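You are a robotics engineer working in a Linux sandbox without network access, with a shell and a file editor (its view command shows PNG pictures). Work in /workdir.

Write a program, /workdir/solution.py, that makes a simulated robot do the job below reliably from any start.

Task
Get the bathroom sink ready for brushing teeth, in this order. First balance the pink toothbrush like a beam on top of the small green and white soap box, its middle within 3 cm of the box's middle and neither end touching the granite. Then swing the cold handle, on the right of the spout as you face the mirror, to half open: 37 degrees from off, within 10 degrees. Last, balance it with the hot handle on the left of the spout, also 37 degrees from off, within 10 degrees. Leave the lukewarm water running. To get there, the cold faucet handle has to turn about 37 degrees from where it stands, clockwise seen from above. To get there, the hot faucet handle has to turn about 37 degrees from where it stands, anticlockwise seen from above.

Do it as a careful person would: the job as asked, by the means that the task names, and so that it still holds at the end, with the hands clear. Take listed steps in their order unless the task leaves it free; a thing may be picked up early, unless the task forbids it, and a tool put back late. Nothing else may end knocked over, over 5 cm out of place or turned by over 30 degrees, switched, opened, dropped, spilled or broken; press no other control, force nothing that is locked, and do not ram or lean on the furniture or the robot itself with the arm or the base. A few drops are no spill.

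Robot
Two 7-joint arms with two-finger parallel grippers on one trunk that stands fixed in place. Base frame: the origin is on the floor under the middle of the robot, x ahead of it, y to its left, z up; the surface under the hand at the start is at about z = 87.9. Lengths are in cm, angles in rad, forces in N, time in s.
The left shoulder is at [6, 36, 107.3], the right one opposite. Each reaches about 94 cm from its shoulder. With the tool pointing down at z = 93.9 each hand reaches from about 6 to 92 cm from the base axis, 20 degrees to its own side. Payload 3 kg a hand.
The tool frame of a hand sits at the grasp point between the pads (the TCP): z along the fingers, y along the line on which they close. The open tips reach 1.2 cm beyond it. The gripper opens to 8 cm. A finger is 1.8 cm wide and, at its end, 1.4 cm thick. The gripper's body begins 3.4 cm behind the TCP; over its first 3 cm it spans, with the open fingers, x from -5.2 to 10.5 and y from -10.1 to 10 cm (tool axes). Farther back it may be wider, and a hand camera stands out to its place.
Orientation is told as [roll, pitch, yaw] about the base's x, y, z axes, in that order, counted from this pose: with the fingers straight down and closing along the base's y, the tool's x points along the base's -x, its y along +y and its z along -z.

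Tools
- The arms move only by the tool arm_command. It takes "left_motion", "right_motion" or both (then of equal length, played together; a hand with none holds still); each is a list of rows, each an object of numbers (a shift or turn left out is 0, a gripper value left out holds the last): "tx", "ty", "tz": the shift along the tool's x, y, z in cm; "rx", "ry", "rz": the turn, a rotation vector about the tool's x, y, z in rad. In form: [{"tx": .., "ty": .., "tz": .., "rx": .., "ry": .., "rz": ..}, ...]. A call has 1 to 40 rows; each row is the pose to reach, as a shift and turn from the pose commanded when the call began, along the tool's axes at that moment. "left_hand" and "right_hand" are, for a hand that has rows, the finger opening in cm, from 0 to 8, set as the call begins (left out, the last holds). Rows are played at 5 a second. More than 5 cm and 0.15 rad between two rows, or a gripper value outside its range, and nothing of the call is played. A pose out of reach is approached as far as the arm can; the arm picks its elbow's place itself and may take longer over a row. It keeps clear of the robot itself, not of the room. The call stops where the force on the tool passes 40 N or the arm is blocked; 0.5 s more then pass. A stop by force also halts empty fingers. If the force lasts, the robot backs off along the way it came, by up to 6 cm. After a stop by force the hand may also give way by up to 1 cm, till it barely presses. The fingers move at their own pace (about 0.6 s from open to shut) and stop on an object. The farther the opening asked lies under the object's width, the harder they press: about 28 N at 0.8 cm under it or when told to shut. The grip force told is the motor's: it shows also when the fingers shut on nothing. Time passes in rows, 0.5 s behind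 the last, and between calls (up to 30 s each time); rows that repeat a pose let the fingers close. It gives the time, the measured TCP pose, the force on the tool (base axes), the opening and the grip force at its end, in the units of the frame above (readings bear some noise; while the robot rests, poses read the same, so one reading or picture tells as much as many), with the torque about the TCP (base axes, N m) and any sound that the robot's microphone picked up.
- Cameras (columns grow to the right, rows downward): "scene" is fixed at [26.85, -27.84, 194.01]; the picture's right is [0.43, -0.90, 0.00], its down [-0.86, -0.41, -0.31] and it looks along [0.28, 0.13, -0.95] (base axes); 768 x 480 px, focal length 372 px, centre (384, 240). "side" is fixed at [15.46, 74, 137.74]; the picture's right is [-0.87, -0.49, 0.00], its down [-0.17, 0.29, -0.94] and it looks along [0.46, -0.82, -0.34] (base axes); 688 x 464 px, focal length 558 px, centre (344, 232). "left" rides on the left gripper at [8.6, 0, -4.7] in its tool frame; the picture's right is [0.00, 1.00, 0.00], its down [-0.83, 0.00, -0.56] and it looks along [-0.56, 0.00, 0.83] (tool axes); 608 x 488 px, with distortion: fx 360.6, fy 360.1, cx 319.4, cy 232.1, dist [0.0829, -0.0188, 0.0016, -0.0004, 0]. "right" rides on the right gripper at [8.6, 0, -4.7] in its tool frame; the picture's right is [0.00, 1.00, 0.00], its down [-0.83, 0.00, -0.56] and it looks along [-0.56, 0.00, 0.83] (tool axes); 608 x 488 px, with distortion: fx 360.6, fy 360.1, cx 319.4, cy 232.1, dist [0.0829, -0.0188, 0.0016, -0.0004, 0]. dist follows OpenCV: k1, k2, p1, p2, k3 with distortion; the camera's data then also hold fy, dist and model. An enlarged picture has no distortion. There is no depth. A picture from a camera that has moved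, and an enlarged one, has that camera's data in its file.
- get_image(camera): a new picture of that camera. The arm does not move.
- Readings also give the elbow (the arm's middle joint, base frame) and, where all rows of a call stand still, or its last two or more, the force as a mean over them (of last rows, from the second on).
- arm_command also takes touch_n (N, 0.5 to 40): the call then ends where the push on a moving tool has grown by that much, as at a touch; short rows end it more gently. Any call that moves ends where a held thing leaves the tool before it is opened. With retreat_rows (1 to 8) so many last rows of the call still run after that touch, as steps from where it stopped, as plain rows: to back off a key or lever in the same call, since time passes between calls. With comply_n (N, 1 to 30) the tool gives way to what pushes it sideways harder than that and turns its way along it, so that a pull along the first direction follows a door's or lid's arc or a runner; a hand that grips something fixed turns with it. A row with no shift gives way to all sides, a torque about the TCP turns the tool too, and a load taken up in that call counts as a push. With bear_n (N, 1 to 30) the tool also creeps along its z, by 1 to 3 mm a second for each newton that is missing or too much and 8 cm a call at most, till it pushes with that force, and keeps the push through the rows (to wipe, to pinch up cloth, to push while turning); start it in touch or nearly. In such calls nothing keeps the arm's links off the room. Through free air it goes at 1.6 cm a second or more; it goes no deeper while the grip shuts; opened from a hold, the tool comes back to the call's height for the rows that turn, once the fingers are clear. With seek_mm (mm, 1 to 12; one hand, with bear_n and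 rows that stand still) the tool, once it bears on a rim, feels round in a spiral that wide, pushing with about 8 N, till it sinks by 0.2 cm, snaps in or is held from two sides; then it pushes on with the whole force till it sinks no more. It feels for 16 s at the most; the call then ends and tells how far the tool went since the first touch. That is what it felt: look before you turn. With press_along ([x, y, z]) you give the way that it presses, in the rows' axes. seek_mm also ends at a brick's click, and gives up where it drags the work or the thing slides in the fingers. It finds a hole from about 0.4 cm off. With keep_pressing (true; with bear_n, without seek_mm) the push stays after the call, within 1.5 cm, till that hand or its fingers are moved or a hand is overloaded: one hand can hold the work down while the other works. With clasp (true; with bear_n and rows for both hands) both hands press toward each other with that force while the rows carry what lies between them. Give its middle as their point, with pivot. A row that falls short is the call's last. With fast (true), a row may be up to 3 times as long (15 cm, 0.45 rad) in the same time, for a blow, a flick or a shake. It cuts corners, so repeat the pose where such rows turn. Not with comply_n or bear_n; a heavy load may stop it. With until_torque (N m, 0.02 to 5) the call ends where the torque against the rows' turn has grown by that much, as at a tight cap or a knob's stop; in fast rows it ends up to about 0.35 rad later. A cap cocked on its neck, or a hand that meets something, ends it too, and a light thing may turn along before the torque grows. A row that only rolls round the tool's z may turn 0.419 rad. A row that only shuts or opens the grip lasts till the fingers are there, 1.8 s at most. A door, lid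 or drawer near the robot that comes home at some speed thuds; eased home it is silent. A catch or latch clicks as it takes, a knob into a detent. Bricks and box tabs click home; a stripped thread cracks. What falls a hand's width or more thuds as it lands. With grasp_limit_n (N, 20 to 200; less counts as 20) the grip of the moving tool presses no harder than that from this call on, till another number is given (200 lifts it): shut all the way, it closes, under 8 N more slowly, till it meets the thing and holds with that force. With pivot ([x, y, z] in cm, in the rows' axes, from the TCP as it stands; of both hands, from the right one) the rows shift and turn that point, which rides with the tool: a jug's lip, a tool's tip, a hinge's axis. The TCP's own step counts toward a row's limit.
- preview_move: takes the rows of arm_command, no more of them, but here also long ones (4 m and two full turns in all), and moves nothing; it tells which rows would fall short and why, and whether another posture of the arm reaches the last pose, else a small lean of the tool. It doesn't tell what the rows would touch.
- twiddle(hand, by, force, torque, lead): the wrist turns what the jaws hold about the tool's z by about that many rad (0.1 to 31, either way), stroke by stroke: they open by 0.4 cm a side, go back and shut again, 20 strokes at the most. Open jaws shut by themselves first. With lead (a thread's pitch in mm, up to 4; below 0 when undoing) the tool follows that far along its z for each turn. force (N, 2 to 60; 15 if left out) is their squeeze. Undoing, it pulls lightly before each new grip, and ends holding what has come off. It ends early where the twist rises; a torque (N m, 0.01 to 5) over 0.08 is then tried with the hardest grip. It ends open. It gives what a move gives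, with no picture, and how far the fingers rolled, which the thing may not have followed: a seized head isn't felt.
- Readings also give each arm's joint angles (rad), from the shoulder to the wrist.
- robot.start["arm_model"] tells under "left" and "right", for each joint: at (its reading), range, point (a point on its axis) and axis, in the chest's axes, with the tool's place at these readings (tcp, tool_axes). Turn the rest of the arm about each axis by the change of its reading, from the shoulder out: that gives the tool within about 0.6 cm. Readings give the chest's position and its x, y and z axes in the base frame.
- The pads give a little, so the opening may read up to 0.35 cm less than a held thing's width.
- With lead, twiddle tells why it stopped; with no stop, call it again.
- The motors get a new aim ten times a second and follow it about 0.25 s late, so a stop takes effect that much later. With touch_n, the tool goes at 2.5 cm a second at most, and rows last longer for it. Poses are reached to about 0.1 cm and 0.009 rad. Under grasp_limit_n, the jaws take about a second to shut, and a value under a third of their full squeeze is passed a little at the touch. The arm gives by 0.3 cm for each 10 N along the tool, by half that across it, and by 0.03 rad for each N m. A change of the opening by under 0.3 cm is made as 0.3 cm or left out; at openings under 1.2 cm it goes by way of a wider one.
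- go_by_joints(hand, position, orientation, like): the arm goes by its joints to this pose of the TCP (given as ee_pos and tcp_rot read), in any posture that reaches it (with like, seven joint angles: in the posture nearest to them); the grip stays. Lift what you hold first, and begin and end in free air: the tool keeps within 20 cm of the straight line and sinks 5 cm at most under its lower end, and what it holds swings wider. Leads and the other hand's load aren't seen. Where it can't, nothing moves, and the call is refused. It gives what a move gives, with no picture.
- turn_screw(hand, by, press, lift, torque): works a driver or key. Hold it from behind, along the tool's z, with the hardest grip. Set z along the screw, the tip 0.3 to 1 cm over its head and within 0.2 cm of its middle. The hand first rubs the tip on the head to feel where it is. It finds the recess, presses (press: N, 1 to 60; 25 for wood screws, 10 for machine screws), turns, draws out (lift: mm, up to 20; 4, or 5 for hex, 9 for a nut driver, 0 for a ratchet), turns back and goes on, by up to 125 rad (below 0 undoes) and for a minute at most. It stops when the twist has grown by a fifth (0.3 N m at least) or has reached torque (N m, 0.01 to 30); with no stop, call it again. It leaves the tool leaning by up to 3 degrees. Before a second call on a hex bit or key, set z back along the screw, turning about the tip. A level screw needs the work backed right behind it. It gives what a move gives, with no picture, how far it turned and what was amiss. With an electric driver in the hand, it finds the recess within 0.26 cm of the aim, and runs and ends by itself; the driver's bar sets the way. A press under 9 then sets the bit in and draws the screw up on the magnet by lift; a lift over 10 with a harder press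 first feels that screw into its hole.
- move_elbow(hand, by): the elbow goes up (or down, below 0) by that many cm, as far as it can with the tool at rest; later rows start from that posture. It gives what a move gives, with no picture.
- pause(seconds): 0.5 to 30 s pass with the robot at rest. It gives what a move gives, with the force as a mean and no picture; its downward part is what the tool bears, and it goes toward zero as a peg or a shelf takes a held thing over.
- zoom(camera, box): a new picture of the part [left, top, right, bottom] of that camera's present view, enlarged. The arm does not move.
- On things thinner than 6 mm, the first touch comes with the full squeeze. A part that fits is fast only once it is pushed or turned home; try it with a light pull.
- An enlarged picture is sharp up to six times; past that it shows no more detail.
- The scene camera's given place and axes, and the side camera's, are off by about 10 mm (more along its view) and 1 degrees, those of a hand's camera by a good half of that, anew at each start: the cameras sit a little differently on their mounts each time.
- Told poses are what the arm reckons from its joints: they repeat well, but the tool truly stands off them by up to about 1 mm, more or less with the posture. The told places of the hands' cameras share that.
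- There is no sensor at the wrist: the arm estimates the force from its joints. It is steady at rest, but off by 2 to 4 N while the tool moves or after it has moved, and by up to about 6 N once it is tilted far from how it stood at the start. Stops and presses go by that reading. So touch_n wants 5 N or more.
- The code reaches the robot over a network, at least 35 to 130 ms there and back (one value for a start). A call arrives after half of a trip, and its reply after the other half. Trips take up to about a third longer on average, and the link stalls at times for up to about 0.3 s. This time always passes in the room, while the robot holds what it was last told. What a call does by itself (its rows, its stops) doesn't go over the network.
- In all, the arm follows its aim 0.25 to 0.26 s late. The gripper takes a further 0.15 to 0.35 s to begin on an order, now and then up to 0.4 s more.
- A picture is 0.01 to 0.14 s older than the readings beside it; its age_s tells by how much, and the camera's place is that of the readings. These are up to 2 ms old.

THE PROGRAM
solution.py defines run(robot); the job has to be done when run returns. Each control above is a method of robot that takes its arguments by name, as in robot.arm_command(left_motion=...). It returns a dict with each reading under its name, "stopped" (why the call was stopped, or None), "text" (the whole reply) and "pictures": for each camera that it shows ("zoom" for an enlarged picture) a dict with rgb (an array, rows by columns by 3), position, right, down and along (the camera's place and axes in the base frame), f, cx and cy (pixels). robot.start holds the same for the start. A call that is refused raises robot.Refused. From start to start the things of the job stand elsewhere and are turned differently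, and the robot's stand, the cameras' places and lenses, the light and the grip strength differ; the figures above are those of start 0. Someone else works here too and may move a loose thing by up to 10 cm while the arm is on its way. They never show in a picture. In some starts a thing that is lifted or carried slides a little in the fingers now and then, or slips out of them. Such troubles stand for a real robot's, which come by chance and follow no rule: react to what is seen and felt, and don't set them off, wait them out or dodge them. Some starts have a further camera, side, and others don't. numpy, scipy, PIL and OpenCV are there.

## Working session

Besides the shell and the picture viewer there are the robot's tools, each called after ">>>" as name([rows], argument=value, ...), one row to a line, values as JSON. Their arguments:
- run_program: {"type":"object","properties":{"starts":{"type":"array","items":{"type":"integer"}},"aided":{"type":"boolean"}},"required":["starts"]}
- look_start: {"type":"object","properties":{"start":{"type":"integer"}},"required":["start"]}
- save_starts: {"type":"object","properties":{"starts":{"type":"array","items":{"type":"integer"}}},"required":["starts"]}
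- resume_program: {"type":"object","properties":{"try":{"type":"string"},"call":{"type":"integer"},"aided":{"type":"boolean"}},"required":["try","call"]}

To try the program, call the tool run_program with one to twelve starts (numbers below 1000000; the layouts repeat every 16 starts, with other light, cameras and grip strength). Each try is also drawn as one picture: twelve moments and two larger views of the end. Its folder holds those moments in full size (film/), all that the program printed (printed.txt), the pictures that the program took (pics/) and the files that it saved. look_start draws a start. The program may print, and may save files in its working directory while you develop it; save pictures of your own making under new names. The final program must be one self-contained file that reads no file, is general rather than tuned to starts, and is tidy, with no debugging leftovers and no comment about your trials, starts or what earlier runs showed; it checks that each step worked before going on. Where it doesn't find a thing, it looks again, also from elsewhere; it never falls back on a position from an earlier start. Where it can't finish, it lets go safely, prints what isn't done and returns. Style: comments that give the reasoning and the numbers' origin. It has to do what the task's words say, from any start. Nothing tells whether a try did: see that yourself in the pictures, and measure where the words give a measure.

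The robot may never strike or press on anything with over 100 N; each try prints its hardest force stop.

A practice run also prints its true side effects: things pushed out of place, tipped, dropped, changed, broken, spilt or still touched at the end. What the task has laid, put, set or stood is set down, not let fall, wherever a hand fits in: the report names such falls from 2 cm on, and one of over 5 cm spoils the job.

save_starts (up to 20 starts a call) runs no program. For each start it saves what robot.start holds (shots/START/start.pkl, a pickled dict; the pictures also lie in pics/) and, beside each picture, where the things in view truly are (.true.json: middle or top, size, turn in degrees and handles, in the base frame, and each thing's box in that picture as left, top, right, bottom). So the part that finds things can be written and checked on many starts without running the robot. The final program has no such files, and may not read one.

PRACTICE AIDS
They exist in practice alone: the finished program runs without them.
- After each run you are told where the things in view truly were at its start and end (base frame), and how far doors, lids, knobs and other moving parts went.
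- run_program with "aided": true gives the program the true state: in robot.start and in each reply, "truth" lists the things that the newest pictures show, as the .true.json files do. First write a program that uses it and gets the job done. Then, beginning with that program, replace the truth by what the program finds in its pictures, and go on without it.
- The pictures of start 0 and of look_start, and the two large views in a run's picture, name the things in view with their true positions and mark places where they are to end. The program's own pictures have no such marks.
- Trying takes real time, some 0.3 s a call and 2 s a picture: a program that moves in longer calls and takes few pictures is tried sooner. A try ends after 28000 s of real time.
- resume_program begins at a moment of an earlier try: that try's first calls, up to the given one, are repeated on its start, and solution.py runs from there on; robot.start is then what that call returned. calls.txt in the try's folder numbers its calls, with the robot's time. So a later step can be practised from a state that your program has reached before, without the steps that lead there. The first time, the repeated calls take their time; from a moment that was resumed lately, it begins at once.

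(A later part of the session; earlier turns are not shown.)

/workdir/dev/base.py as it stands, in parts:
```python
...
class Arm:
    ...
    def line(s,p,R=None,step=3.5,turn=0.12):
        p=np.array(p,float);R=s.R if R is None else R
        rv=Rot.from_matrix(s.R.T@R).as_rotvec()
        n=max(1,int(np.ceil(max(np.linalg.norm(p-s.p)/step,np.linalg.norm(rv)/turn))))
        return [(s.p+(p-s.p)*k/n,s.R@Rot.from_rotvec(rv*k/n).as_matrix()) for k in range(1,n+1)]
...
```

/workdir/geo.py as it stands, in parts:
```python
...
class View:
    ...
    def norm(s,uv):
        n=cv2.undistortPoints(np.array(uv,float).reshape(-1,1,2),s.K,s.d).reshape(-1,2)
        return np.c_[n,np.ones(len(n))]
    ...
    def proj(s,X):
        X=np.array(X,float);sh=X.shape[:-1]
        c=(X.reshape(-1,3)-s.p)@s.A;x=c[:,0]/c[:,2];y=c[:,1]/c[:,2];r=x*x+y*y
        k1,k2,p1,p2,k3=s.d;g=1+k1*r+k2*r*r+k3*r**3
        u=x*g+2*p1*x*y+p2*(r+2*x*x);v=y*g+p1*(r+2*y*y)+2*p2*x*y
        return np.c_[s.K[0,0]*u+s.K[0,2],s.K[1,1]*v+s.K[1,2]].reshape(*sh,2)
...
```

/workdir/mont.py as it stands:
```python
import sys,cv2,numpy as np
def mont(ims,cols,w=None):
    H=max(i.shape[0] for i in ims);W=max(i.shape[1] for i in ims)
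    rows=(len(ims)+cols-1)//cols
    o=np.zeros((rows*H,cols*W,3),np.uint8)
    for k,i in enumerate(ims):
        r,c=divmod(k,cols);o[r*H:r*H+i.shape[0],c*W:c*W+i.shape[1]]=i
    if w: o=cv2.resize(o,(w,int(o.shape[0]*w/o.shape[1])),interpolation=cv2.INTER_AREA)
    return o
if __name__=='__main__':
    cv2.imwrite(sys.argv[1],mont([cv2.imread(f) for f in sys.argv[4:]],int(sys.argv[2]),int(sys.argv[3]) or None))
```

>>> run_program(starts=[0])

```text
start 0: the program ran to its end; ended at 17 s after 10 calls; force stops 0; side effects: none; picture: runs/005_start0/film.png
truly, at the start (base frame, cm): pink toothbrush middle [45.1, -45.8, 88.6], turned 180.0 degrees; bar soap box middle [76.4, -39.8, 89.5], turned -61.0 degrees; cold faucet handle middle [77.7, 16.2, 94.4], turned to 0.0 degrees (shut 0.0, open 75.0); hot faucet handle middle [77.7, 28.9, 94.4], turned to 0.0 degrees (shut 0.0, open 75.0); orange washcloth middle [43.5, -17.3, 89.0], its own corners [[52.5, -7.1, 88.2], [50.9, -6.8, 88.7], [50.9, -6.5, 89.3], [52.6, -8.7, 89.7]], 27% lying open; bathroom spray trigger middle [64.4, 51.7, 108.7], turned to -0.0 degrees (shut 0.0, open 22.0); mini hair clip middle [60.0, -14.4, 88.4], turned -170.0 degrees; mini hair clip jaw middle [60.0, -14.0, 88.4], turned to -0.0 degrees (shut 0.0, open 55.0); tall plastic cup middle [71.5, -12.6, 96.3], turned -125.0 degrees; mini hair clip jaw middle [56.5, -9.3, 88.4], turned to -0.0 degrees (shut 0.0, open 55.0); mini hair clip middle [56.9, -9.4, 88.4], turned -110.0 degrees; blue soap pump middle [74.7, 7.1, 107.2], slid to -0.0 (shut 0.0, open 1.3); lilac soap pump middle [78.4, -2.1, 104.4], slid to -0.0 (shut 0.0, open 1.3); sink drain lift rod middle [80.9, 22.6, 95.1], slid to -0.0 (shut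 0.0, open 2.4); bathroom spray middle [66.3, 55.0, 100.9], turned -30.0 degrees; blue soap bottle middle [75.2, 6.5, 96.1], turned -145.0 degrees
truly, at the end (base frame, cm): pink toothbrush middle [45.1, -45.8, 88.6], turned 180.0 degrees; bar soap box middle [76.4, -39.8, 89.5], turned -61.0 degrees; cold faucet handle middle [77.7, 16.2, 94.4], turned to 0.0 degrees (shut 0.0, open 75.0); hot faucet handle middle [77.7, 28.9, 94.4], turned to 0.0 degrees (shut 0.0, open 75.0); blue soap pump middle [74.7, 7.1, 107.2], slid to -0.0 (shut 0.0, open 1.3); blue soap bottle middle [75.2, 6.5, 96.1], turned -145.0 degrees; orange washcloth middle [43.5, -17.3, 89.0], its own corners [[52.5, -7.1, 88.2], [50.9, -6.8, 88.7], [50.9, -6.5, 89.3], [52.6, -8.7, 89.7]], 27% lying open; lilac soap pump middle [78.4, -2.1, 104.4], slid to -0.0 (shut 0.0, open 1.3); mini hair clip jaw middle [56.5, -9.3, 88.4], turned to -0.0 degrees (shut 0.0, open 55.0); mini hair clip middle [56.9, -9.4, 88.4], turned -110.0 degrees; sink drain lift rod middle [80.9, 22.6, 95.1], slid to -0.0 (shut 0.0, open 2.4); mini hair clip middle [60.0, -14.4, 88.4], turned -170.0 degrees; mini hair clip jaw middle [60.0, -14.0, 88.4], turned to -0.0 degrees (shut 0.0, open 55.0); tall plastic cup middle [71.5, -12.6, 96.3], turned -125.0 degrees; lilac soap bottle middle [79.0, -2.6, 94.7], turned -130.0 degrees; pop-up stopper middle [57.7, 23.0, 72.5], slid to 0.0 (shut 0.0, open 1.2)
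truly, parts that move: cold faucet handle turns from 0 (shut) to 75 (open) degrees: 0 at the start, 0 to 0 on the way, 0 at the end; hot faucet handle turns from 0 (shut) to 75 (open) degrees: 0 at the start, 0 to 0 on the way, 0 at the end; bathroom spray trigger turns from 0 (shut) to 22 (open) degrees: -0 at the start, -0 to -0 on the way, -0 at the end; mini hair clip jaw turns from 0 (shut) to 55 (open) degrees: -0 at the start, -0 to -0 on the way, -0 at the end; mini hair clip jaw turns from 0 (shut) to 55 (open) degrees: -0 at the start, -0 to -0 on the way, -0 at the end; blue soap pump slides from 0 (shut) to 13 (open) mm: -0 at the start, -0 to -0 on the way, -0 at the end; lilac soap pump slides from 0 (shut) to 13 (open) mm: -0 at the start, -0 to -0 on the way, -0 at the end; sink drain lift rod slides from 0 (shut) to 24 (open) mm: -0 at the start, -0 to -0 on the way, -0 at the end
```

```bash
cd /workdir; python3 - <<'E'
from geo import *
from mont import mont
L=pickle.load(open('runs/005_start0/log.pkl','rb'));D={l['tag']:l for l in L}
def ortho(l,ax,s=18):
    v=View(l['pic'])
    A,B=np.meshgrid(np.arange(-16,16,1/s),np.arange(-28,4,1/s))
    X=np.stack([A,0*A,B],-1) if ax==0 else np.stack([0*A,A,B],-1)
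    uv=v.proj(X@l['R'].T+l['p']).astype(np.float32);im=cv2.remap(v.rgb[...,::-1],uv[...,0],uv[...,1],cv2.INTER_CUBIC)
    for y in range(-16,16,2):
        u=int((y+16)*s);cv2.line(im,(u,0),(u,im.shape[0]),(0,130,130));cv2.putText(im,str(y),(u-8,12),0,.4,(0,0,255))
    for z in range(-28,4,2):
        u=int((z+28)*s);cv2.line(im,(0,u),(im.shape[1],u),(0,130,130));cv2.putText(im,str(z),(0,u),0,.4,(0,0,255))
    return im
cv2.imwrite('v/a.png',mont([ortho(D['a'],0),ortho(D['b'],1),ortho(D['c'],0),D['a']['pic']['rgb'][...,::-1],D['d']['pic']['rgb'][...,::-1],D['shut']['pic']['rgb'][...,::-1]],3))
E
```

```text
(no output)
```

View /workdir/v/a.png

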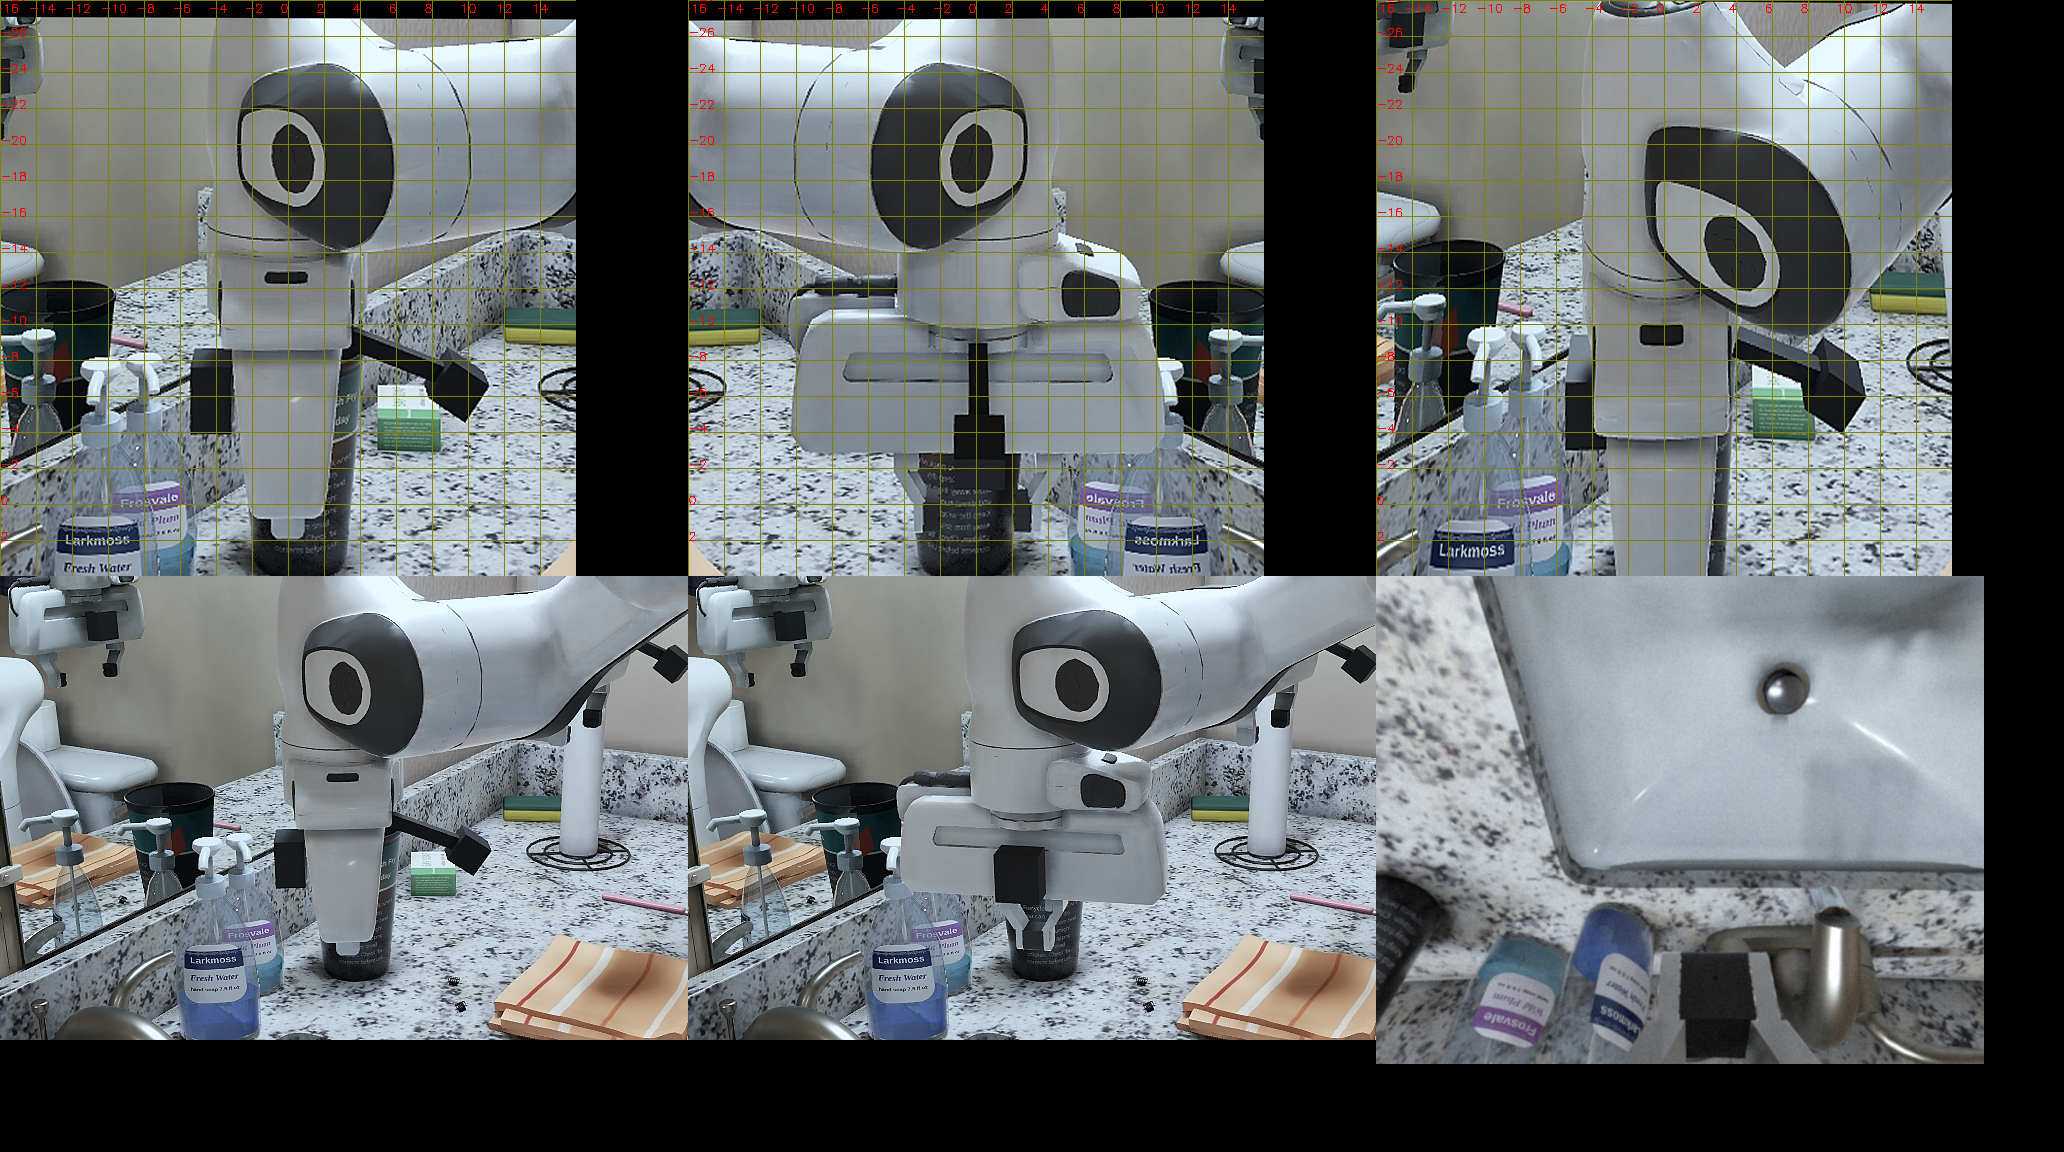

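```bash
cd /workdir; cat > dev/opt.py <<'E'
import numpy as np,itertools,sys
from scipy.spatial.transform import Rotation as Rot
DOWN=np.diag([-1.,1,-1])
def ori(r,p,y): return Rot.from_euler('xyz',[r,p,y],degrees=True).as_matrix()@DOWN
def Rz(a): return Rot.from_euler('z',a,degrees=True).as_matrix()
# obstacles as spheres (faucet frame, z above counter)
S=[];N=[]
def tube(n,pts,rs,k=6):
    for a,b,r0,r1 in zip(pts,pts[1:],rs,rs[1:]):
        for t in np.linspace(0,1,k): S.append([*(np.array(a)*(1-t)+np.array(b)*t),r0*(1-t)+r1*t]);N.append(n)
B=np.array([-2.6,-16.1]);d=np.array([np.cos(np.radians(35)),np.sin(np.radians(35))])
for s in(-1,0,1):
    tube('bottle',[(*(B+s*1.45*d),2),(*(B+s*1.45*d),9),(*(B+s*.7*d),12),(*B,14.5)],[2.55,2.55,2.1,1.5])
tube('pump',[(*B,15),(*B,19.4)],[1.4,1.3]);tube('nozzle',[(*B,19.6),(-4.4,-13.4,19.5),(-5.1,-12.5,18.9)],[.6,.55,.5])
tube('lilac',[(1.2,-25.2,2),(1.2,-25.2,9),(1.2,-25.2,17)],[4,4,1.5]);tube('lilac',[(1.2,-25.2,17),(-2,-22.4,16.5)],[.6,.6])
tube('spout',[(0,0,2),(-.5,0,6.5),(-3,0,9),(-7,0,9),(-12.9,0,6)],[2,1.9,1.8,1.7,1.4])
tube('rod',[(3.1,0,2),(3.1,0,9)],[.4,.7])
for s in(-1,1): tube('hub',[(0,5.2*s,1),(0,5.2*s,6.2)],[2.4,1.1])
tube('spray',[(-11.5,32.4,3),(-11.5,32.4,15),(-11.5,32.4,24)],[5.5,4.5,2.5]);tube('spray',[(-11.5,32.4,24),(-14.5,27.5,24.5)],[2,2])
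tube('spray',[(-.4,37.4,3),(-.4,37.4,17),(-.4,37.4,27)],[5.5,4.5,2.5]);tube('spray',[(-.4,37.4,27),(-2.5,32,27)],[2,2])
S0=np.array(S);N0=list(N)
def lever(s,a):
    P=np.array([(0,0,7),(0,.6*s,8.3),(-.1,2*s,9.3),(-.25,3.5*s,9.65),(-.35,4.8*s,9.7),(-.45,6*s,9.7),(-.55,6.9*s,9.7)])@Rz(a*s).T+[0,5.2*s,0]
    return np.c_[P,np.full(len(P),.55)]
def boxes(g):
    return {'tip':((-.9,-g/2-1.4,-.8),(.9,g/2+1.4,1.2)),'fing1':((-1,-g/2-2.0,-2),(1,g/2+2.0,-.8)),'fing2':((-1.05,-g/2-2.65,-3.4),(1.05,g/2+2.65,-2)),
    'palm':((-2.5,-10.2,-6.5),(2.5,10.2,-3.4)),'palm2':((-3.1,-10.2,-11),(3.1,10.2,-6.5)),'bb':((-5.3,-1.6,-9.2),(-2.8,1.6,-4.3)),'cam':((7,-1.8,-9.5),(11.3,1.8,-4.3)),'stalk':((3,-.6,-11),(8,.6,-7)),
    'l7':((-4.4,-10,-16),(4.4,9.3,-10.5)),'l6':((-4.6,-4.6,-28),(4.6,4.6,-15))}
def clear(p,R,s,a,g=0,detail=False):
    bx=boxes(g);lo=np.array([b[0] for b in bx.values()]);hi=np.array([b[1] for b in bx.values()]);names=list(bx)
    other=lever(-s,0 if s<0 else 37);own=lever(s,a)
    Sx=np.r_[S0,other,own];Nx=N0+['other']*7+['own']*7
    q=(Sx[:,:3]-p)@R
    e=np.maximum(lo[:,None]-q,q-hi[:,None]);D=np.linalg.norm(np.maximum(e,0),axis=2)+np.minimum(e.max(2),0)-Sx[:,3]
    D[:2,-7:]=9;D[2,-7:]+=1.2;D[3:,-7:]+=.7
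    C=np.array([[[ (lo,hi)[i][b][0],(lo,hi)[j][b][1],(lo,hi)[k][b][2]] for i in(0,1) for j in (0,1) for k in (0,1)] for b in range(len(lo))])@R.T+p
    W=np.minimum(np.minimum(6.6-C[...,0],np.hypot(np.maximum(5.2-C[...,0],0),np.maximum(C[...,2]-10.4,0))),C[...,2]).min(1)
    if detail:
        i,j=np.unravel_index(D.argmin(),D.shape);return (names[i],Nx[j],round(D.min(),1),names[W.argmin()],round(W.min(),1))
    return min(D.min(),W.min())
def pose(s,R0,frac,r,a,depth=0,gap=0):
    R=Rz(s*a*frac)@R0
    along=Rz(s*a)@np.array([-.08,s,0]);along/=np.linalg.norm(along)
    c=Rz(s*a)@np.array([0,s*r,9.7])+Rz(s*a)@np.array([-.075*r,0,0])+[0,5.2*s,0]
    n=np.cross(along,R[:,2]);n/=np.linalg.norm(n);n*=np.sign(n@(Rz(s*a)@[1,0,0]))
    sup=.9*abs(n@R[:,0])+1.4*abs(n@R[:,1])
    return c+n*(sup+.55+gap)-R[:,2]*depth,R
def score(s,e,frac,r,detail=False):
    R0=ori(*e);out=[]
    for a,gap,back in((0,.7,0),(0,.7,2),(0,.7,4),(0,.7,8),(15,0,0),(28,0,0),(40,0,0)):
        p,R=pose(s,R0,frac,r,a,0,gap);out.append(clear(p-R[:,2]*back,R,s,a,detail=detail))
    return out if detail else min(out)
if __name__=='__main__':
    s=int(sys.argv[1]);res=[]
    for tilt in(0,15,25,35,45):
      for az in (range(90,271,30) if tilt else [180]):
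        for spin in range(-90,91,15):
            lean=np.array([np.cos(np.radians(az)),np.sin(np.radians(az)),0])
            R0=Rot.from_rotvec(np.cross([0,0,1],lean)*np.radians(tilt)).as_matrix()@Rz(spin)@DOWN
            e=Rot.from_matrix(R0@DOWN).as_euler('xyz',degrees=True)
            for frac in(0,1):
                for r in(4.2,5.2): res.append((round(score(s,e,frac,r),2),tilt,az,spin,frac,r,e.round()))
    res.sort(key=lambda x:-x[0])
    for x in res[:14]:print(x)
    for x in res[:2]:print(score(s,x[-1],x[4],x[5],True))
E
python3 dev/opt.py -1; python3 dev/opt.py 1
```

```text
(np.float64(-0.59), 45, 150, 60, 0, 5.2, array([-45.,   0.,  60.]))
(np.float64(-0.81), 45, 150, 60, 0, 4.2, array([-45.,   0.,  60.]))
(np.float64(-1.15), 45, 180, -90, 0, 4.2, array([ 45.,  -0., -90.]))
(np.float64(-1.19), 45, 150, 45, 0, 5.2, array([-44., -11.,  49.]))
(np.float64(-1.21), 45, 180, -60, 0, 4.2, array([ 41., -21., -68.]))
(np.float64(-1.21), 45, 180, -60, 1, 4.2, array([ 41., -21., -68.]))
(np.float64(-1.23), 45, 180, -90, 1, 4.2, array([ 45.,  -0., -90.]))
(np.float64(-1.24), 35, 150, 45, 0, 5.2, array([-34.,  -9.,  48.]))
(np.float64(-1.28), 45, 150, -90, 0, 5.2, array([ 41., -21., -98.]))
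(np.float64(-1.28), 45, 150, -90, 1, 5.2, array([ 41., -21., -98.]))
(np.float64(-1.28), 45, 150, 75, 0, 4.2, array([-44.,  11.,  71.]))
(np.float64(-1.32), 45, 150, -45, 0, 5.2, array([ 15., -43., -51.]))
(np.float64(-1.35), 45, 150, -90, 0, 4.2, array([ 41., -21., -98.]))
(np.float64(-1.35), 45, 150, -30, 0, 4.2, array([ -0., -45., -30.]))
[('cam', 'pump', np.float64(-0.6), 'palm', np.float64(-0.5)), ('palm2', 'spout', np.float64(0.5), 'palm', np.float64(0.7)), ('palm', 'spout', np.float64(0.7), 'palm', np.float64(1.9)), ('palm', 'spout', np.float64(3.0), 'palm', np.float64(4.4)), ('palm2', 'nozzle', np.float64(0.4), 'palm', np.float64(1.5)), ('palm2', 'nozzle', np.float64(-0.0), 'palm', np.float64(2.8)), ('palm2', 'nozzle', np.float64(-0.0), 'palm', np.float64(3.8))]
[('palm2', 'spout', np.float64(-0.8), 'palm', np.float64(-0.6)), ('palm', 'spout', np.float64(-0.3), 'palm', np.float64(0.6)), ('palm', 'spout', np.float64(-0.2), 'palm', np.float64(1.8)), ('palm', 'spout', np.float64(2.9), 'palm', np.float64(4.3)), ('palm2', 'spout', np.float64(-0.4), 'palm', np.float64(1.2)), ('palm2', 'spout', np.float64(-0.4), 'palm', np.float64(2.3)), ('palm2', 'spout', np.float64(-0.0), 'palm', np.float64(3.1))]
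(np.float64(2.24), 45, 180, 15, 0, 5.2, array([-15., -43.,  21.]))
(np.float64(2.04), 45, 180, 15, 0, 4.2, array([-15., -43.,  21.]))
(np.float64(1.97), 35, 180, 15, 0, 5.2, array([-10., -34.,  18.]))
(np.float64(1.89), 35, 180, 15, 0, 4.2, array([-10., -34.,  18.]))
(np.float64(1.7), 25, 180, 0, 0, 5.2, array([ -0., -25.,   0.]))
(np.float64(1.67), 25, 180, 0, 0, 4.2, array([ -0., -25.,   0.]))
(np.float64(1.62), 25, 180, 15, 0, 5.2, array([ -7., -24.,  16.]))
(np.float64(1.55), 25, 180, 15, 0, 4.2, array([ -7., -24.,  16.]))
(np.float64(1.55), 35, 150, 15, 0, 4.2, array([-26., -24.,  21.]))
(np.float64(1.53), 25, 150, 0, 0, 5.2, array([-13., -21.,   2.]))
(np.float64(1.53), 25, 150, 0, 1, 5.2, array([-13., -21.,   2.]))
(np.float64(1.46), 35, 150, -15, 0, 5.2, array([-10., -34., -12.]))
(np.float64(1.46), 35, 150, -15, 1, 5.2, array([-10., -34., -12.]))
(np.float64(1.45), 25, 150, 0, 0, 4.2, array([-13., -21.,   2.]))
[('fing2', 'own', np.float64(2.8), 'tip', np.float64(2.4)), ('cam', 'spout', np.float64(4.4), 'tip', np.float64(4.3)), ('cam', 'spout', np.float64(5.1), 'tip', np.float64(6.3)), ('palm2', 'spray', np.float64(4.7), 'tip', np.float64(9.2)), ('fing2', 'own', np.float64(2.3), 'tip', np.float64(4.2)), ('fing2', 'own', np.float64(2.2), 'tip', np.float64(5.2)), ('fing2', 'own', np.float64(2.3), 'cam', np.float64(5.8))]
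[('fing2', 'own', np.float64(2.7), 'tip', np.float64(2.3)), ('cam', 'spout', np.float64(3.5), 'tip', np.float64(4.3)), ('cam', 'spout', np.float64(4.2), 'tip', np.float64(6.3)), ('palm2', 'spray', np.float64(5.7), 'tip', np.float64(9.2)), ('fing2', 'own', np.float64(2.0), 'tip', np.float64(3.9)), ('fing2', 'own', np.float64(2.0), 'tip', np.float64(4.7)), ('palm', 'own', np.float64(2.2), 'tip', np.float64(5.4))]
```

```bash
cd /workdir; cat > dev/opt2.py <<'E'
import sys;sys.path.insert(0,'dev')
from opt import *
from scipy.optimize import differential_evolution
def bxs(g):
    b={}
    for s,n in((1,'p'),(-1,'m')):
        for k,(x,y0,y1,z0,z1) in enumerate([(.9,0,1.45,-.8,1.2),(1,.3,1.9,-1.8,-.8),(1.05,.6,2.65,-3.4,-1.8)]):
            ys=sorted([s*(g/2+y0),s*(g/2+y1)]);b[f'f{k}{n}']=((-x,ys[0],z0),(x,ys[1],z1))
    b.update({'palm':((-2.3,-10.1,-5.5),(2.3,10.1,-3.4)),'palm1':((-2.7,-10.2,-8),(2.7,10.2,-5.5)),'palm2':((-3.1,-10.2,-11),(3.1,10.2,-8)),'bb':((-5.3,-1.6,-9.2),(-2.8,1.6,-4.5)),'cam':((7.2,-1.8,-9.5),(11.2,1.8,-4.5)),'stalk':((3,-.6,-11),(8,.6,-7)),
    'l7':((-4.4,-10,-16),(4.4,9.3,-10.5)),'l6':((-4.6,-4.6,-28),(4.6,4.6,-15))})
    return b
CI=np.array(list(itertools.product((0,1),repeat=3)))
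def clr(p,R,s,a,lo,hi,names=None,contact=True):
    other=lever(-s,0 if s<0 else 37);own=lever(s,a)
    Sx=np.r_[S0,other,own];q=(Sx[:,:3]-p)@R
    e=np.maximum(lo[:,None]-q,q-hi[:,None]);D=np.linalg.norm(np.maximum(e,0),axis=2)+np.minimum(e.max(2),0)-Sx[:,3]
    D[[0,1,3,4],-7:]+=2.5;D[[2,5],-7:]+=1.2;D[6:,-7:]+=.7
    C=np.where(CI[None],hi[:,None],lo[:,None])@R.T+p
    W=np.minimum(np.minimum(6.7-C[...,0],np.hypot(np.maximum(5.2-C[...,0],0),np.maximum(C[...,2]-10.4,0))+np.minimum(0,np.maximum(5.2-C[...,0],C[...,2]-10.4))),C[...,2]).min(1)
    if names:
        Nx=N0+['other']*7+['own']*7
        i,j=np.unravel_index(D.argmin(),D.shape);return (names[i],Nx[j],round(float(D.min()),1),names[W.argmin()],round(float(W.min()),1))
    return min(D.min(),W.min())
def att(tilt,az,spin):
    lean=np.array([np.cos(np.radians(az)),np.sin(np.radians(az)),0])
    return Rot.from_rotvec(np.cross([0,0,1],lean)*np.radians(tilt)).as_matrix()@Rz(spin)@DOWN
def pose2(s,R,r,a,depth,g,fs,gap):
    along=Rz(s*a)@np.array([-.08,s,0]);along/=np.linalg.norm(along)
    c=Rz(s*a)@np.array([-.075*r,s*r,np.interp(r,[2,3.5,4.8],[9.3,9.65,9.7])])+[0,5.2*s,0]
    n=np.cross(along,R[:,2]);sn=np.linalg.norm(n);n/=sn;n*=np.sign(n@(Rz(s*a)@[1,0,0]))
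    hy,cy=(1.45,0) if fs==0 else (.72,fs*(g/2+.72))
    sup=.9*abs(n@R[:,0])+hy*abs(n@R[:,1])
    return c+n*(sup+.55+gap)-R[:,2]*depth-R[:,1]*cy,n@(Rz(s*a)@[1,0,0]),sn
def sc(x,s,fs,detail=False):
    tilt,az,spin,frac,r,r2,depth,g,ax,ay=x
    if fs==0:g=0
    b=bxs(g);lo=np.array([v[0] for v in b.values()]);hi=np.array([v[1] for v in b.values()])
    R0=att(tilt,az,spin);out=[];pen=0
    for a,gap,back in((0,.5,0),(0,.5,1.5),(0,.5,3),(0,.5,6),(14,0,0),(27,0,0),(40,0,0)):
        R=Rz(s*a*frac)@R0
        p,eff,sn=pose2(s,R,r+(r2-r)*a/40,a,depth,g,fs,gap);pen+=max(0,EFF-eff)*3+max(0,.65-sn)*3
        up=np.array([ax,ay,1.]);up/=np.linalg.norm(up)
        out.append(clr(p+up*back,R,s,a,lo,hi,list(b) if detail else None))
    return out if detail else -min(out)+pen
EFF=.6
if __name__=='__main__':
    for fs,sp in eval(sys.argv[1]):
        r=differential_evolution(sc,[(0,75),(60,270),sp,(-1,1.5),(3.2,6.2),(3.2,6.2),(-.5,.4),(2.5,8),(-1,.2),(-.5,1)],args=(-1,fs),maxiter=70,popsize=8,seed=1,polish=False)
        print(fs,round(-r.fun,2),r.x.round(2));print('   ',sc(r.x,-1,fs,True),flush=True)
E
(python3 dev/opt2.py "[(0,(-90,0)),(0,(0,90)),(1,(-90,0)),(1,(0,90)),(0,(90,180)),(1,(90,180))]" > v/o1 &  python3 dev/opt2.py "[(-1,(-90,0)),(-1,(0,90)),(0,(-180,-90)),(1,(-180,-90)),(-1,(-180,-90)),(-1,(90,180))]" > v/o2; wait); cat v/o1 v/o2
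```

```text
0 -0.1 [ 1.722e+01  9.974e+01 -5.000e-02 -9.900e-01  4.320e+00  3.260e+00
  3.700e-01  4.910e+00 -5.000e-02  5.600e-01]
    [('palm1', 'pump', -0.1, 'bb', -0.1), ('palm1', 'pump', -0.1, 'bb', -0.0), ('palm', 'pump', 0.3, 'bb', 0.0), ('palm', 'pump', 1.4, 'bb', 0.1), ('palm', 'spout', -0.1, 'l7', 0.8), ('palm', 'spout', 0.2, 'l7', 0.5), ('palm', 'spout', 0.2, 'palm', 0.6)]
0 0.76 [ 53.29 148.2   61.42  -0.31   6.17   3.65   0.4    5.87  -0.76   0.49]
    [('palm2', 'nozzle', 0.8, 'palm', 1.5), ('palm2', 'spout', 0.9, 'palm', 2.3), ('palm1', 'nozzle', 1.3, 'palm', 3.2), ('palm', 'nozzle', 2.0, 'palm', 4.9), ('palm1', 'nozzle', 0.8, 'palm', 3.3), ('palm1', 'nozzle', 1.2, 'palm', 4.1), ('palm2', 'spout', 1.4, 'palm', 4.6)]
1 0.49 [ 19.16 125.86 -89.99   0.9    3.25   5.74   0.4    7.94  -0.67   0.9 ]
    [('cam', 'spout', 0.5, 'palm', 0.5), ('bb', 'nozzle', 1.1, 'palm', 1.2), ('bb', 'nozzle', 1.7, 'palm', 1.8), ('bb', 'nozzle', 3.2, 'palm', 3.2), ('cam', 'spout', 0.6, 'palm', 1.5), ('cam', 'spout', 0.7, 'palm2', 2.4), ('cam', 'spout', 0.7, 'l7', 3.4)]
1 0.78 [ 4.9280e+01  1.1759e+02  1.9800e+01 -9.3000e-01  5.2900e+00  3.6900e+00
  3.9000e-01  7.9600e+00 -7.9000e-01  4.0000e-02]
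    [('cam', 'nozzle', 0.8, 'bb', 0.9), ('palm', 'pump', 1.2, 'bb', 1.9), ('palm', 'nozzle', 1.3, 'bb', 2.8), ('f0m', 'pump', 1.3, 'bb', 4.7), ('palm', 'pump', 0.9, 'palm', 2.4), ('palm1', 'nozzle', 0.8, 'palm', 2.4), ('stalk', 'nozzle', 0.9, 'palm', 2.3)]
0 1.22 [ 54.29 149.11 142.22  -0.29   3.21   4.22   0.4    5.76  -0.96   0.32]
    [('palm', 'bottle', 1.3, 'palm', 1.3), ('palm1', 'nozzle', 1.3, 'palm', 2.3), ('palm', 'nozzle', 1.4, 'palm', 3.3), ('palm', 'nozzle', 2.4, 'palm', 5.4), ('palm', 'bottle', 1.6, 'palm', 3.4), ('palm', 'spout', 1.4, 'f0m', 4.9), ('palm', 'spout', 1.3, 'f0m', 5.9)]
1 0.75 [ 53.08 150.39 146.79  -0.45   3.78   6.05   0.39   2.51  -1.     0.74]
    [('bb', 'spout', 0.8, 'palm', 0.8), ('bb', 'spout', 0.9, 'palm', 1.7), ('palm', 'nozzle', 1.3, 'palm', 2.7), ('palm', 'nozzle', 2.3, 'palm', 4.5), ('palm', 'bottle', 0.9, 'f0m', 2.9), ('palm', 'spout', 1.0, 'f0m', 4.6), ('palm', 'spout', 1.1, 'f0m', 6.5)]
-1 0.1 [ 27.11 113.09  -4.07   0.33   3.62   3.26   0.39   4.56  -0.62   0.3 ]
    [('f2p', 'rod', 0.1, 'bb', 0.2), ('palm', 'other', 0.6, 'bb', 1.0), ('palm', 'nozzle', 0.5, 'bb', 1.8), ('palm', 'nozzle', 1.3, 'bb', 3.3), ('f0p', 'hub', 0.1, 'palm1', 0.7), ('f0p', 'hub', 0.1, 'palm1', 0.5), ('palm', 'other', 0.2, 'palm1', 0.3)]
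-1 1.68 [ 50.22 148.74  86.23  -0.48   5.2    3.41   0.35   7.99  -0.85   0.39]
    [('cam', 'bottle', 1.7, 'palm', 2.6), ('bb', 'spout', 1.9, 'palm', 3.7), ('bb', 'spout', 2.1, 'palm', 4.8), ('palm', 'nozzle', 2.7, 'palm', 7.0), ('f0m', 'bottle', 1.9, 'palm', 2.4), ('cam', 'bottle', 2.3, 'palm', 2.4), ('cam', 'bottle', 1.9, 'palm', 2.3)]
0 0.97 [ 5.2190e+01  1.5634e+02 -1.0204e+02  1.3000e-01  3.2000e+00  3.7600e+00
  3.9000e-01  5.3700e+00 -3.6000e-01  5.2000e-01]
    [('bb', 'nozzle', 1.0, 'palm', 1.1), ('palm1', 'spout', 1.2, 'palm', 1.5), ('palm1', 'spout', 1.1, 'palm', 2.0), ('palm', 'spout', 1.5, 'palm', 2.9), ('cam', 'spout', 1.0, 'palm', 2.2), ('cam', 'spout', 1.0, 'palm', 3.0), ('palm2', 'spout', 1.0, 'palm', 3.8)]
1 1.17 [ 2.3690e+01  1.6116e+02 -1.0606e+02  8.0000e-02  3.3000e+00  3.2400e+00
  3.9000e-01  7.9200e+00 -3.6000e-01  2.9000e-01]
    [('palm', 'spout', 1.2, 'palm', 1.2), ('bb', 'nozzle', 1.2, 'palm', 1.7), ('bb', 'nozzle', 1.3, 'palm', 2.2), ('bb', 'nozzle', 1.8, 'palm', 3.2), ('cam', 'spout', 1.2, 'palm', 2.6), ('cam', 'spout', 1.3, 'palm', 3.2), ('cam', 'spout', 1.3, 'palm', 3.9)]
-1 0.67 [ 5.351e+01  1.616e+02 -9.092e+01  2.900e-01  3.210e+00  3.450e+00
  3.700e-01  2.570e+00 -1.200e-01  7.100e-01]
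    [('bb', 'nozzle', 0.7, 'palm', 0.7), ('bb', 'nozzle', 1.2, 'palm', 0.9), ('bb', 'nozzle', 1.8, 'palm', 1.0), ('palm', 'spout', 2.0, 'palm', 1.3), ('bb', 'nozzle', 0.8, 'palm', 1.5), ('bb', 'nozzle', 0.9, 'palm', 2.0), ('bb', 'nozzle', 1.1, 'palm', 2.6)]
-1 1.64 [ 5.0780e+01  1.4893e+02  9.0830e+01 -4.4000e-01  4.7000e+00  4.8100e+00
  3.9000e-01  7.9500e+00 -7.8000e-01  9.0000e-02]
    [('cam', 'bottle', 1.6, 'palm', 2.9), ('bb', 'spout', 2.2, 'palm', 4.1), ('palm1', 'nozzle', 2.2, 'palm', 5.2), ('palm', 'nozzle', 1.9, 'palm', 7.6), ('f0m', 'bottle', 1.7, 'palm', 2.7), ('f0m', 'bottle', 1.8, 'palm', 2.7), ('f0p', 'bottle', 2.3, 'palm', 2.7)]
```

```bash
cd /workdir; cat > dev/opt3.py <<'E'
import sys;sys.path.insert(0,'dev')
import opt2
from opt2 import *
for eff,fs,sp,fr in eval(sys.argv[1]):
    opt2.EFF=eff
    r=differential_evolution(sc,[(10,70),(90,200),sp,fr,(4.3,6.2),(4.3,6.2),(-.3,.1),(5,8),(-1.2,.2),(-.5,1)],args=(-1,fs),maxiter=100,popsize=8,seed=2,polish=False)
    np.set_printoptions(suppress=True)
    print(eff,fs,round(-r.fun,2),r.x.round(2),'eff',[round(pose2(-1,Rz(-a*r.x[3])@att(*r.x[:3]),5,a,0,8,fs,0)[1],2) for a in (0,20,40)]);print('   ',sc(r.x,-1,fs,True),flush=True)
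E
(python3 dev/opt3.py "[(.6,-1,(20,130),(0,.001)),(.72,-1,(20,130),(0,.001)),(.72,-1,(20,130),(-1,1)),(.8,-1,(20,130),(-1,1)),(.7,-1,(20,65),(-1,1))]" > v/o1 &  python3 dev/opt3.py "[(.6,1,(-150,-30),(0,.001)),(.75,1,(-150,-30),(-1,1)),(.7,0,(100,180),(-1,1)),(.7,1,(-30,50),(-1,1)),(.7,-1,(-60,30),(-1,1))]" > v/o2; wait); cat v/o1 v/o2
```

```text
0.6 -1 1.51 [ 50.65 146.66  90.42   0.     4.7    4.9    0.1    7.97  -0.55   0.05] eff [np.float64(0.68), np.float64(0.64), np.float64(0.64)]
    [('bb', 'spout', 1.5, 'f0m', 2.8), ('f0p', 'bottle', 2.0, 'f0m', 3.8), ('palm1', 'nozzle', 2.1, 'palm', 5.0), ('palm', 'nozzle', 1.5, 'palm', 6.5), ('f0m', 'bottle', 1.5, 'palm', 2.6), ('f0m', 'bottle', 1.6, 'palm', 2.7), ('bb', 'spout', 1.6, 'palm', 2.7)]
0.72 -1 1.39 [ 43.85 143.27  85.69   0.     4.81   4.93   0.1    7.99  -1.03   0.21] eff [np.float64(0.77), np.float64(0.73), np.float64(0.72)]
    [('bb', 'spout', 1.4, 'f0m', 2.7), ('bb', 'spout', 1.7, 'palm', 3.8), ('bb', 'spout', 2.1, 'palm', 4.9), ('palm', 'nozzle', 2.1, 'palm', 7.0), ('f0m', 'bottle', 1.4, 'f0p', 3.7), ('f0m', 'bottle', 1.5, 'f0p', 3.7), ('bb', 'spout', 1.5, 'f0p', 3.8)]
0.72 -1 1.45 [ 43.62 143.15  83.49  -0.55   5.08   4.39   0.1    7.96  -0.01   0.07] eff [np.float64(0.78), np.float64(0.72), np.float64(0.77)]
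    [('cam', 'bottle', 1.4, 'palm', 2.7), ('cam', 'pump', 1.7, 'palm', 2.7), ('cam', 'nozzle', 1.5, 'palm', 2.7), ('palm', 'nozzle', 1.6, 'palm', 2.8), ('f0m', 'bottle', 1.5, 'f0p', 3.6), ('f0m', 'bottle', 1.7, 'f0p', 3.7), ('palm2', 'nozzle', 2.0, 'f0p', 3.6)]
0.8 -1 1.39 [ 32.22 140.08  72.22  -0.31   5.31   4.33   0.1    7.91  -0.3    0.49] eff [np.float64(0.89), np.float64(0.85), np.float64(0.85)]
    [('cam', 'bottle', 1.4, 'palm', 1.5), ('bb', 'spout', 1.7, 'palm', 1.9), ('cam', 'nozzle', 1.5, 'palm', 2.2), ('cam', 'nozzle', 1.6, 'palm', 3.0), ('f0m', 'bottle', 1.4, 'palm', 3.4), ('palm2', 'nozzle', 1.4, 'palm', 4.4), ('palm2', 'nozzle', 1.7, 'f0p', 4.5)]
0.7 -1 1.01 [ 27.75 137.07  64.97  -0.29   5.95   4.33   0.09   7.99  -0.72   0.66] eff [np.float64(0.92), np.float64(0.89), np.float64(0.89)]
    [('palm1', 'spout', 1.0, 'palm', 1.0), ('palm', 'spout', 1.1, 'palm', 1.8), ('palm', 'spout', 1.4, 'palm', 2.6), ('palm', 'nozzle', 2.9, 'palm', 4.1), ('f0m', 'bottle', 1.0, 'palm', 3.1), ('palm2', 'nozzle', 1.1, 'palm', 4.0), ('bb', 'spout', 1.3, 'palm', 4.8)]
0.6 1 0.87 [  22.7   152.56 -111.49    0.      4.4     4.31    0.1     7.96   -0.87
    0.56] eff [np.float64(0.93), np.float64(0.92), np.float64(0.93)]
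    [('l7', 'nozzle', 0.9, 'palm', 0.9), ('palm', 'spout', 1.4, 'palm', 1.8), ('bb', 'nozzle', 2.2, 'palm', 2.7), ('f0m', 'spout', 2.4, 'palm', 4.5), ('cam', 'spout', 0.9, 'palm', 2.6), ('palm2', 'nozzle', 0.9, 'palm', 3.5), ('palm2', 'nozzle', 0.9, 'palm', 4.4)]
0.75 1 0.89 [  22.71  152.87 -111.41    0.09    4.35    4.32    0.1     7.99   -0.23
    0.43] eff [np.float64(0.93), np.float64(0.92), np.float64(0.92)]
    [('l7', 'nozzle', 0.9, 'palm', 0.9), ('bb', 'nozzle', 1.1, 'palm', 1.2), ('bb', 'nozzle', 1.2, 'palm', 1.5), ('bb', 'nozzle', 1.7, 'palm', 2.2), ('cam', 'spout', 0.9, 'palm', 2.6), ('cam', 'spout', 0.9, 'palm', 3.5), ('palm2', 'nozzle', 0.9, 'palm', 4.4)]
0.7 0 0.08 [ 48.43 149.39 137.9   -0.68   4.3    5.05   0.1    6.82  -0.61   0.97] eff [np.float64(0.7), np.float64(0.66), np.float64(0.76)]
    [('palm', 'bottle', 0.3, 'palm', 0.3), ('palm1', 'nozzle', 0.7, 'palm', 0.9), ('palm1', 'nozzle', 0.8, 'palm', 1.5), ('palm', 'nozzle', 1.5, 'palm', 2.7), ('palm', 'bottle', 0.3, 'cam', 3.4), ('palm', 'bottle', 0.3, 'cam', 4.4), ('palm', 'bottle', 0.3, 'cam', 5.2)]
0.7 1 0.58 [ 45.83 116.67  19.99  -0.81   5.37   4.3    0.08   6.57  -0.43   0.76] eff [np.float64(0.88), np.float64(0.72), np.float64(0.7)]
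    [('cam', 'nozzle', 0.6, 'bb', 0.6), ('cam', 'nozzle', 0.6, 'bb', 1.1), ('cam', 'nozzle', 1.0, 'bb', 1.6), ('palm', 'spout', 2.7, 'bb', 2.5), ('stalk', 'nozzle', 0.6, 'palm', 2.0), ('palm1', 'nozzle', 0.6, 'palm', 2.2), ('palm1', 'nozzle', 0.6, 'palm', 2.3)]
0.7 -1 0.29 [ 10.04 118.27  10.68  -1.     4.3    4.36   0.09   5.11  -0.04  -0.49] eff [np.float64(0.99), np.float64(0.98), np.float64(0.98)]
    [('palm2', 'pump', 0.6, 'l7', 0.3), ('palm2', 'pump', 0.6, 'l7', 0.3), ('palm1', 'pump', 0.8, 'l7', 0.4), ('cam', 'nozzle', 0.9, 'l7', 0.5), ('palm2', 'pump', 0.3, 'l7', 1.0), ('palm2', 'pump', 0.3, 'l7', 1.7), ('palm2', 'nozzle', 0.3, 'l7', 2.6)]
```

```bash
cd /workdir; cat > dev/opt4.py <<'E'
import sys;sys.path.insert(0,'dev')
from opt2 import *
np.set_printoptions(suppress=True,precision=2)
b=bxs(8);lo=np.array([v[0] for v in b.values()]);hi=np.array([v[1] for v in b.values()])
def full(x,detail=False,depth=0.0):
    R=att(*x[:3]);r=x[3];up=np.array([x[4],x[5],1]);up/=np.linalg.norm(up);out=[]
    for a,gap,back in [(0,.6,k) for k in(0,1,2,3,4,6,8,11,15,20)]+[(a,0,0) for a in(0,10,20,30,40)]+[(38,.6,k) for k in(0,1,2,3,4,6,8,11,15,20)]:
        p,eff,sn=pose2(-1,R,r,a,depth,8,-1,gap)
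        out.append(clr(p+up*back,R,-1,a,lo,hi,list(b) if detail else None))
    return out if detail else -min(out)-.1*np.mean(np.minimum(out,2.5))
for tilt in(32,38,44):
    r=differential_evolution(full,[(tilt,tilt+.01),(120,170),(60,100),(4.5,5.5),(-1.2,0),(-.3,1)],maxiter=30,popsize=8,seed=1,polish=False)
    print(r.x,round(r.fun,2),Rot.from_matrix(att(*r.x[:3])@DOWN).as_euler('xyz',degrees=True));print([f'{a}/{b}{c}' if c<e else f'{d}/W{e}' for a,b,c,d,e in full(r.x,True)],flush=True)
E
python3 dev/opt4.py
```

```text
[ 32.01 135.57  76.12   5.09  -0.74   0.7 ] -1.36 [-28.29  15.63  72.16]
['palm/W1.2', 'bb/spout1.3', 'bb/spout1.4', 'cam/nozzle1.6', 'cam/nozzle1.8', 'cam/nozzle2.6', 'f0p/spout3.9', 'f0p/spout4.8', 'f0p/spout7.4', 'palm/W11.5', 'bb/spout1.3', 'f0m/bottle1.2', 'f0m/bottle1.2', 'bb/spout1.2', 'bb/spout1.2', 'f0m/bottle1.4', 'bb/spout1.6', 'bb/spout2.1', 'palm1/nozzle2.5', 'palm/nozzle2.8', 'palm/nozzle3.6', 'palm/nozzle5.0', 'f0m/nozzle6.1', 'f0m/nozzle8.8', 'f0m/nozzle13.2']
[ 38.01 141.22  80.18   4.99  -1.09   0.6 ] -1.44 [-34.36  17.35  74.78]
['cam/bottle1.2', 'bb/spout1.4', 'bb/spout1.3', 'bb/spout1.4', 'bb/spout1.7', 'bb/spout3.0', 'palm/nozzle3.9', 'f0m/nozzle4.7', 'f0m/nozzle6.7', 'f0m/nozzle10.8', 'bb/spout1.2', 'f0m/bottle1.3', 'f0m/bottle1.2', 'bb/spout1.5', 'bb/spout1.3', 'f0m/bottle1.6', 'bb/spout1.8', 'bb/spout2.1', 'palm/nozzle2.5', 'palm/nozzle2.5', 'palm/nozzle3.4', 'palm/nozzle4.8', 'f0m/nozzle5.9', 'f0m/nozzle8.8', 'f0m/nozzle13.2']
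[ 44.   142.48  85.71   4.91  -0.87   0.32] -1.5 [-38.93  22.37  77.71]
['cam/bottle1.3', 'bb/spout1.6', 'bb/spout1.8', 'bb/spout2.0', 'bb/spout2.3', 'palm/nozzle2.6', 'f1m/nozzle3.3', 'f0m/nozzle3.1', 'f0m/nozzle5.3', 'f0m/nozzle9.8', 'bb/spout1.3', 'f0m/bottle1.4', 'f0m/bottle1.3', 'f0m/bottle1.5', 'bb/spout1.5', 'f0m/bottle1.7', 'bb/spout2.1', 'bb/spout2.4', 'palm/nozzle2.4', 'palm/nozzle2.5', 'f1m/nozzle3.4', 'f0m/nozzle3.3', 'f0m/nozzle4.4', 'f0m/nozzle7.5', 'f0m/nozzle12.1']
```

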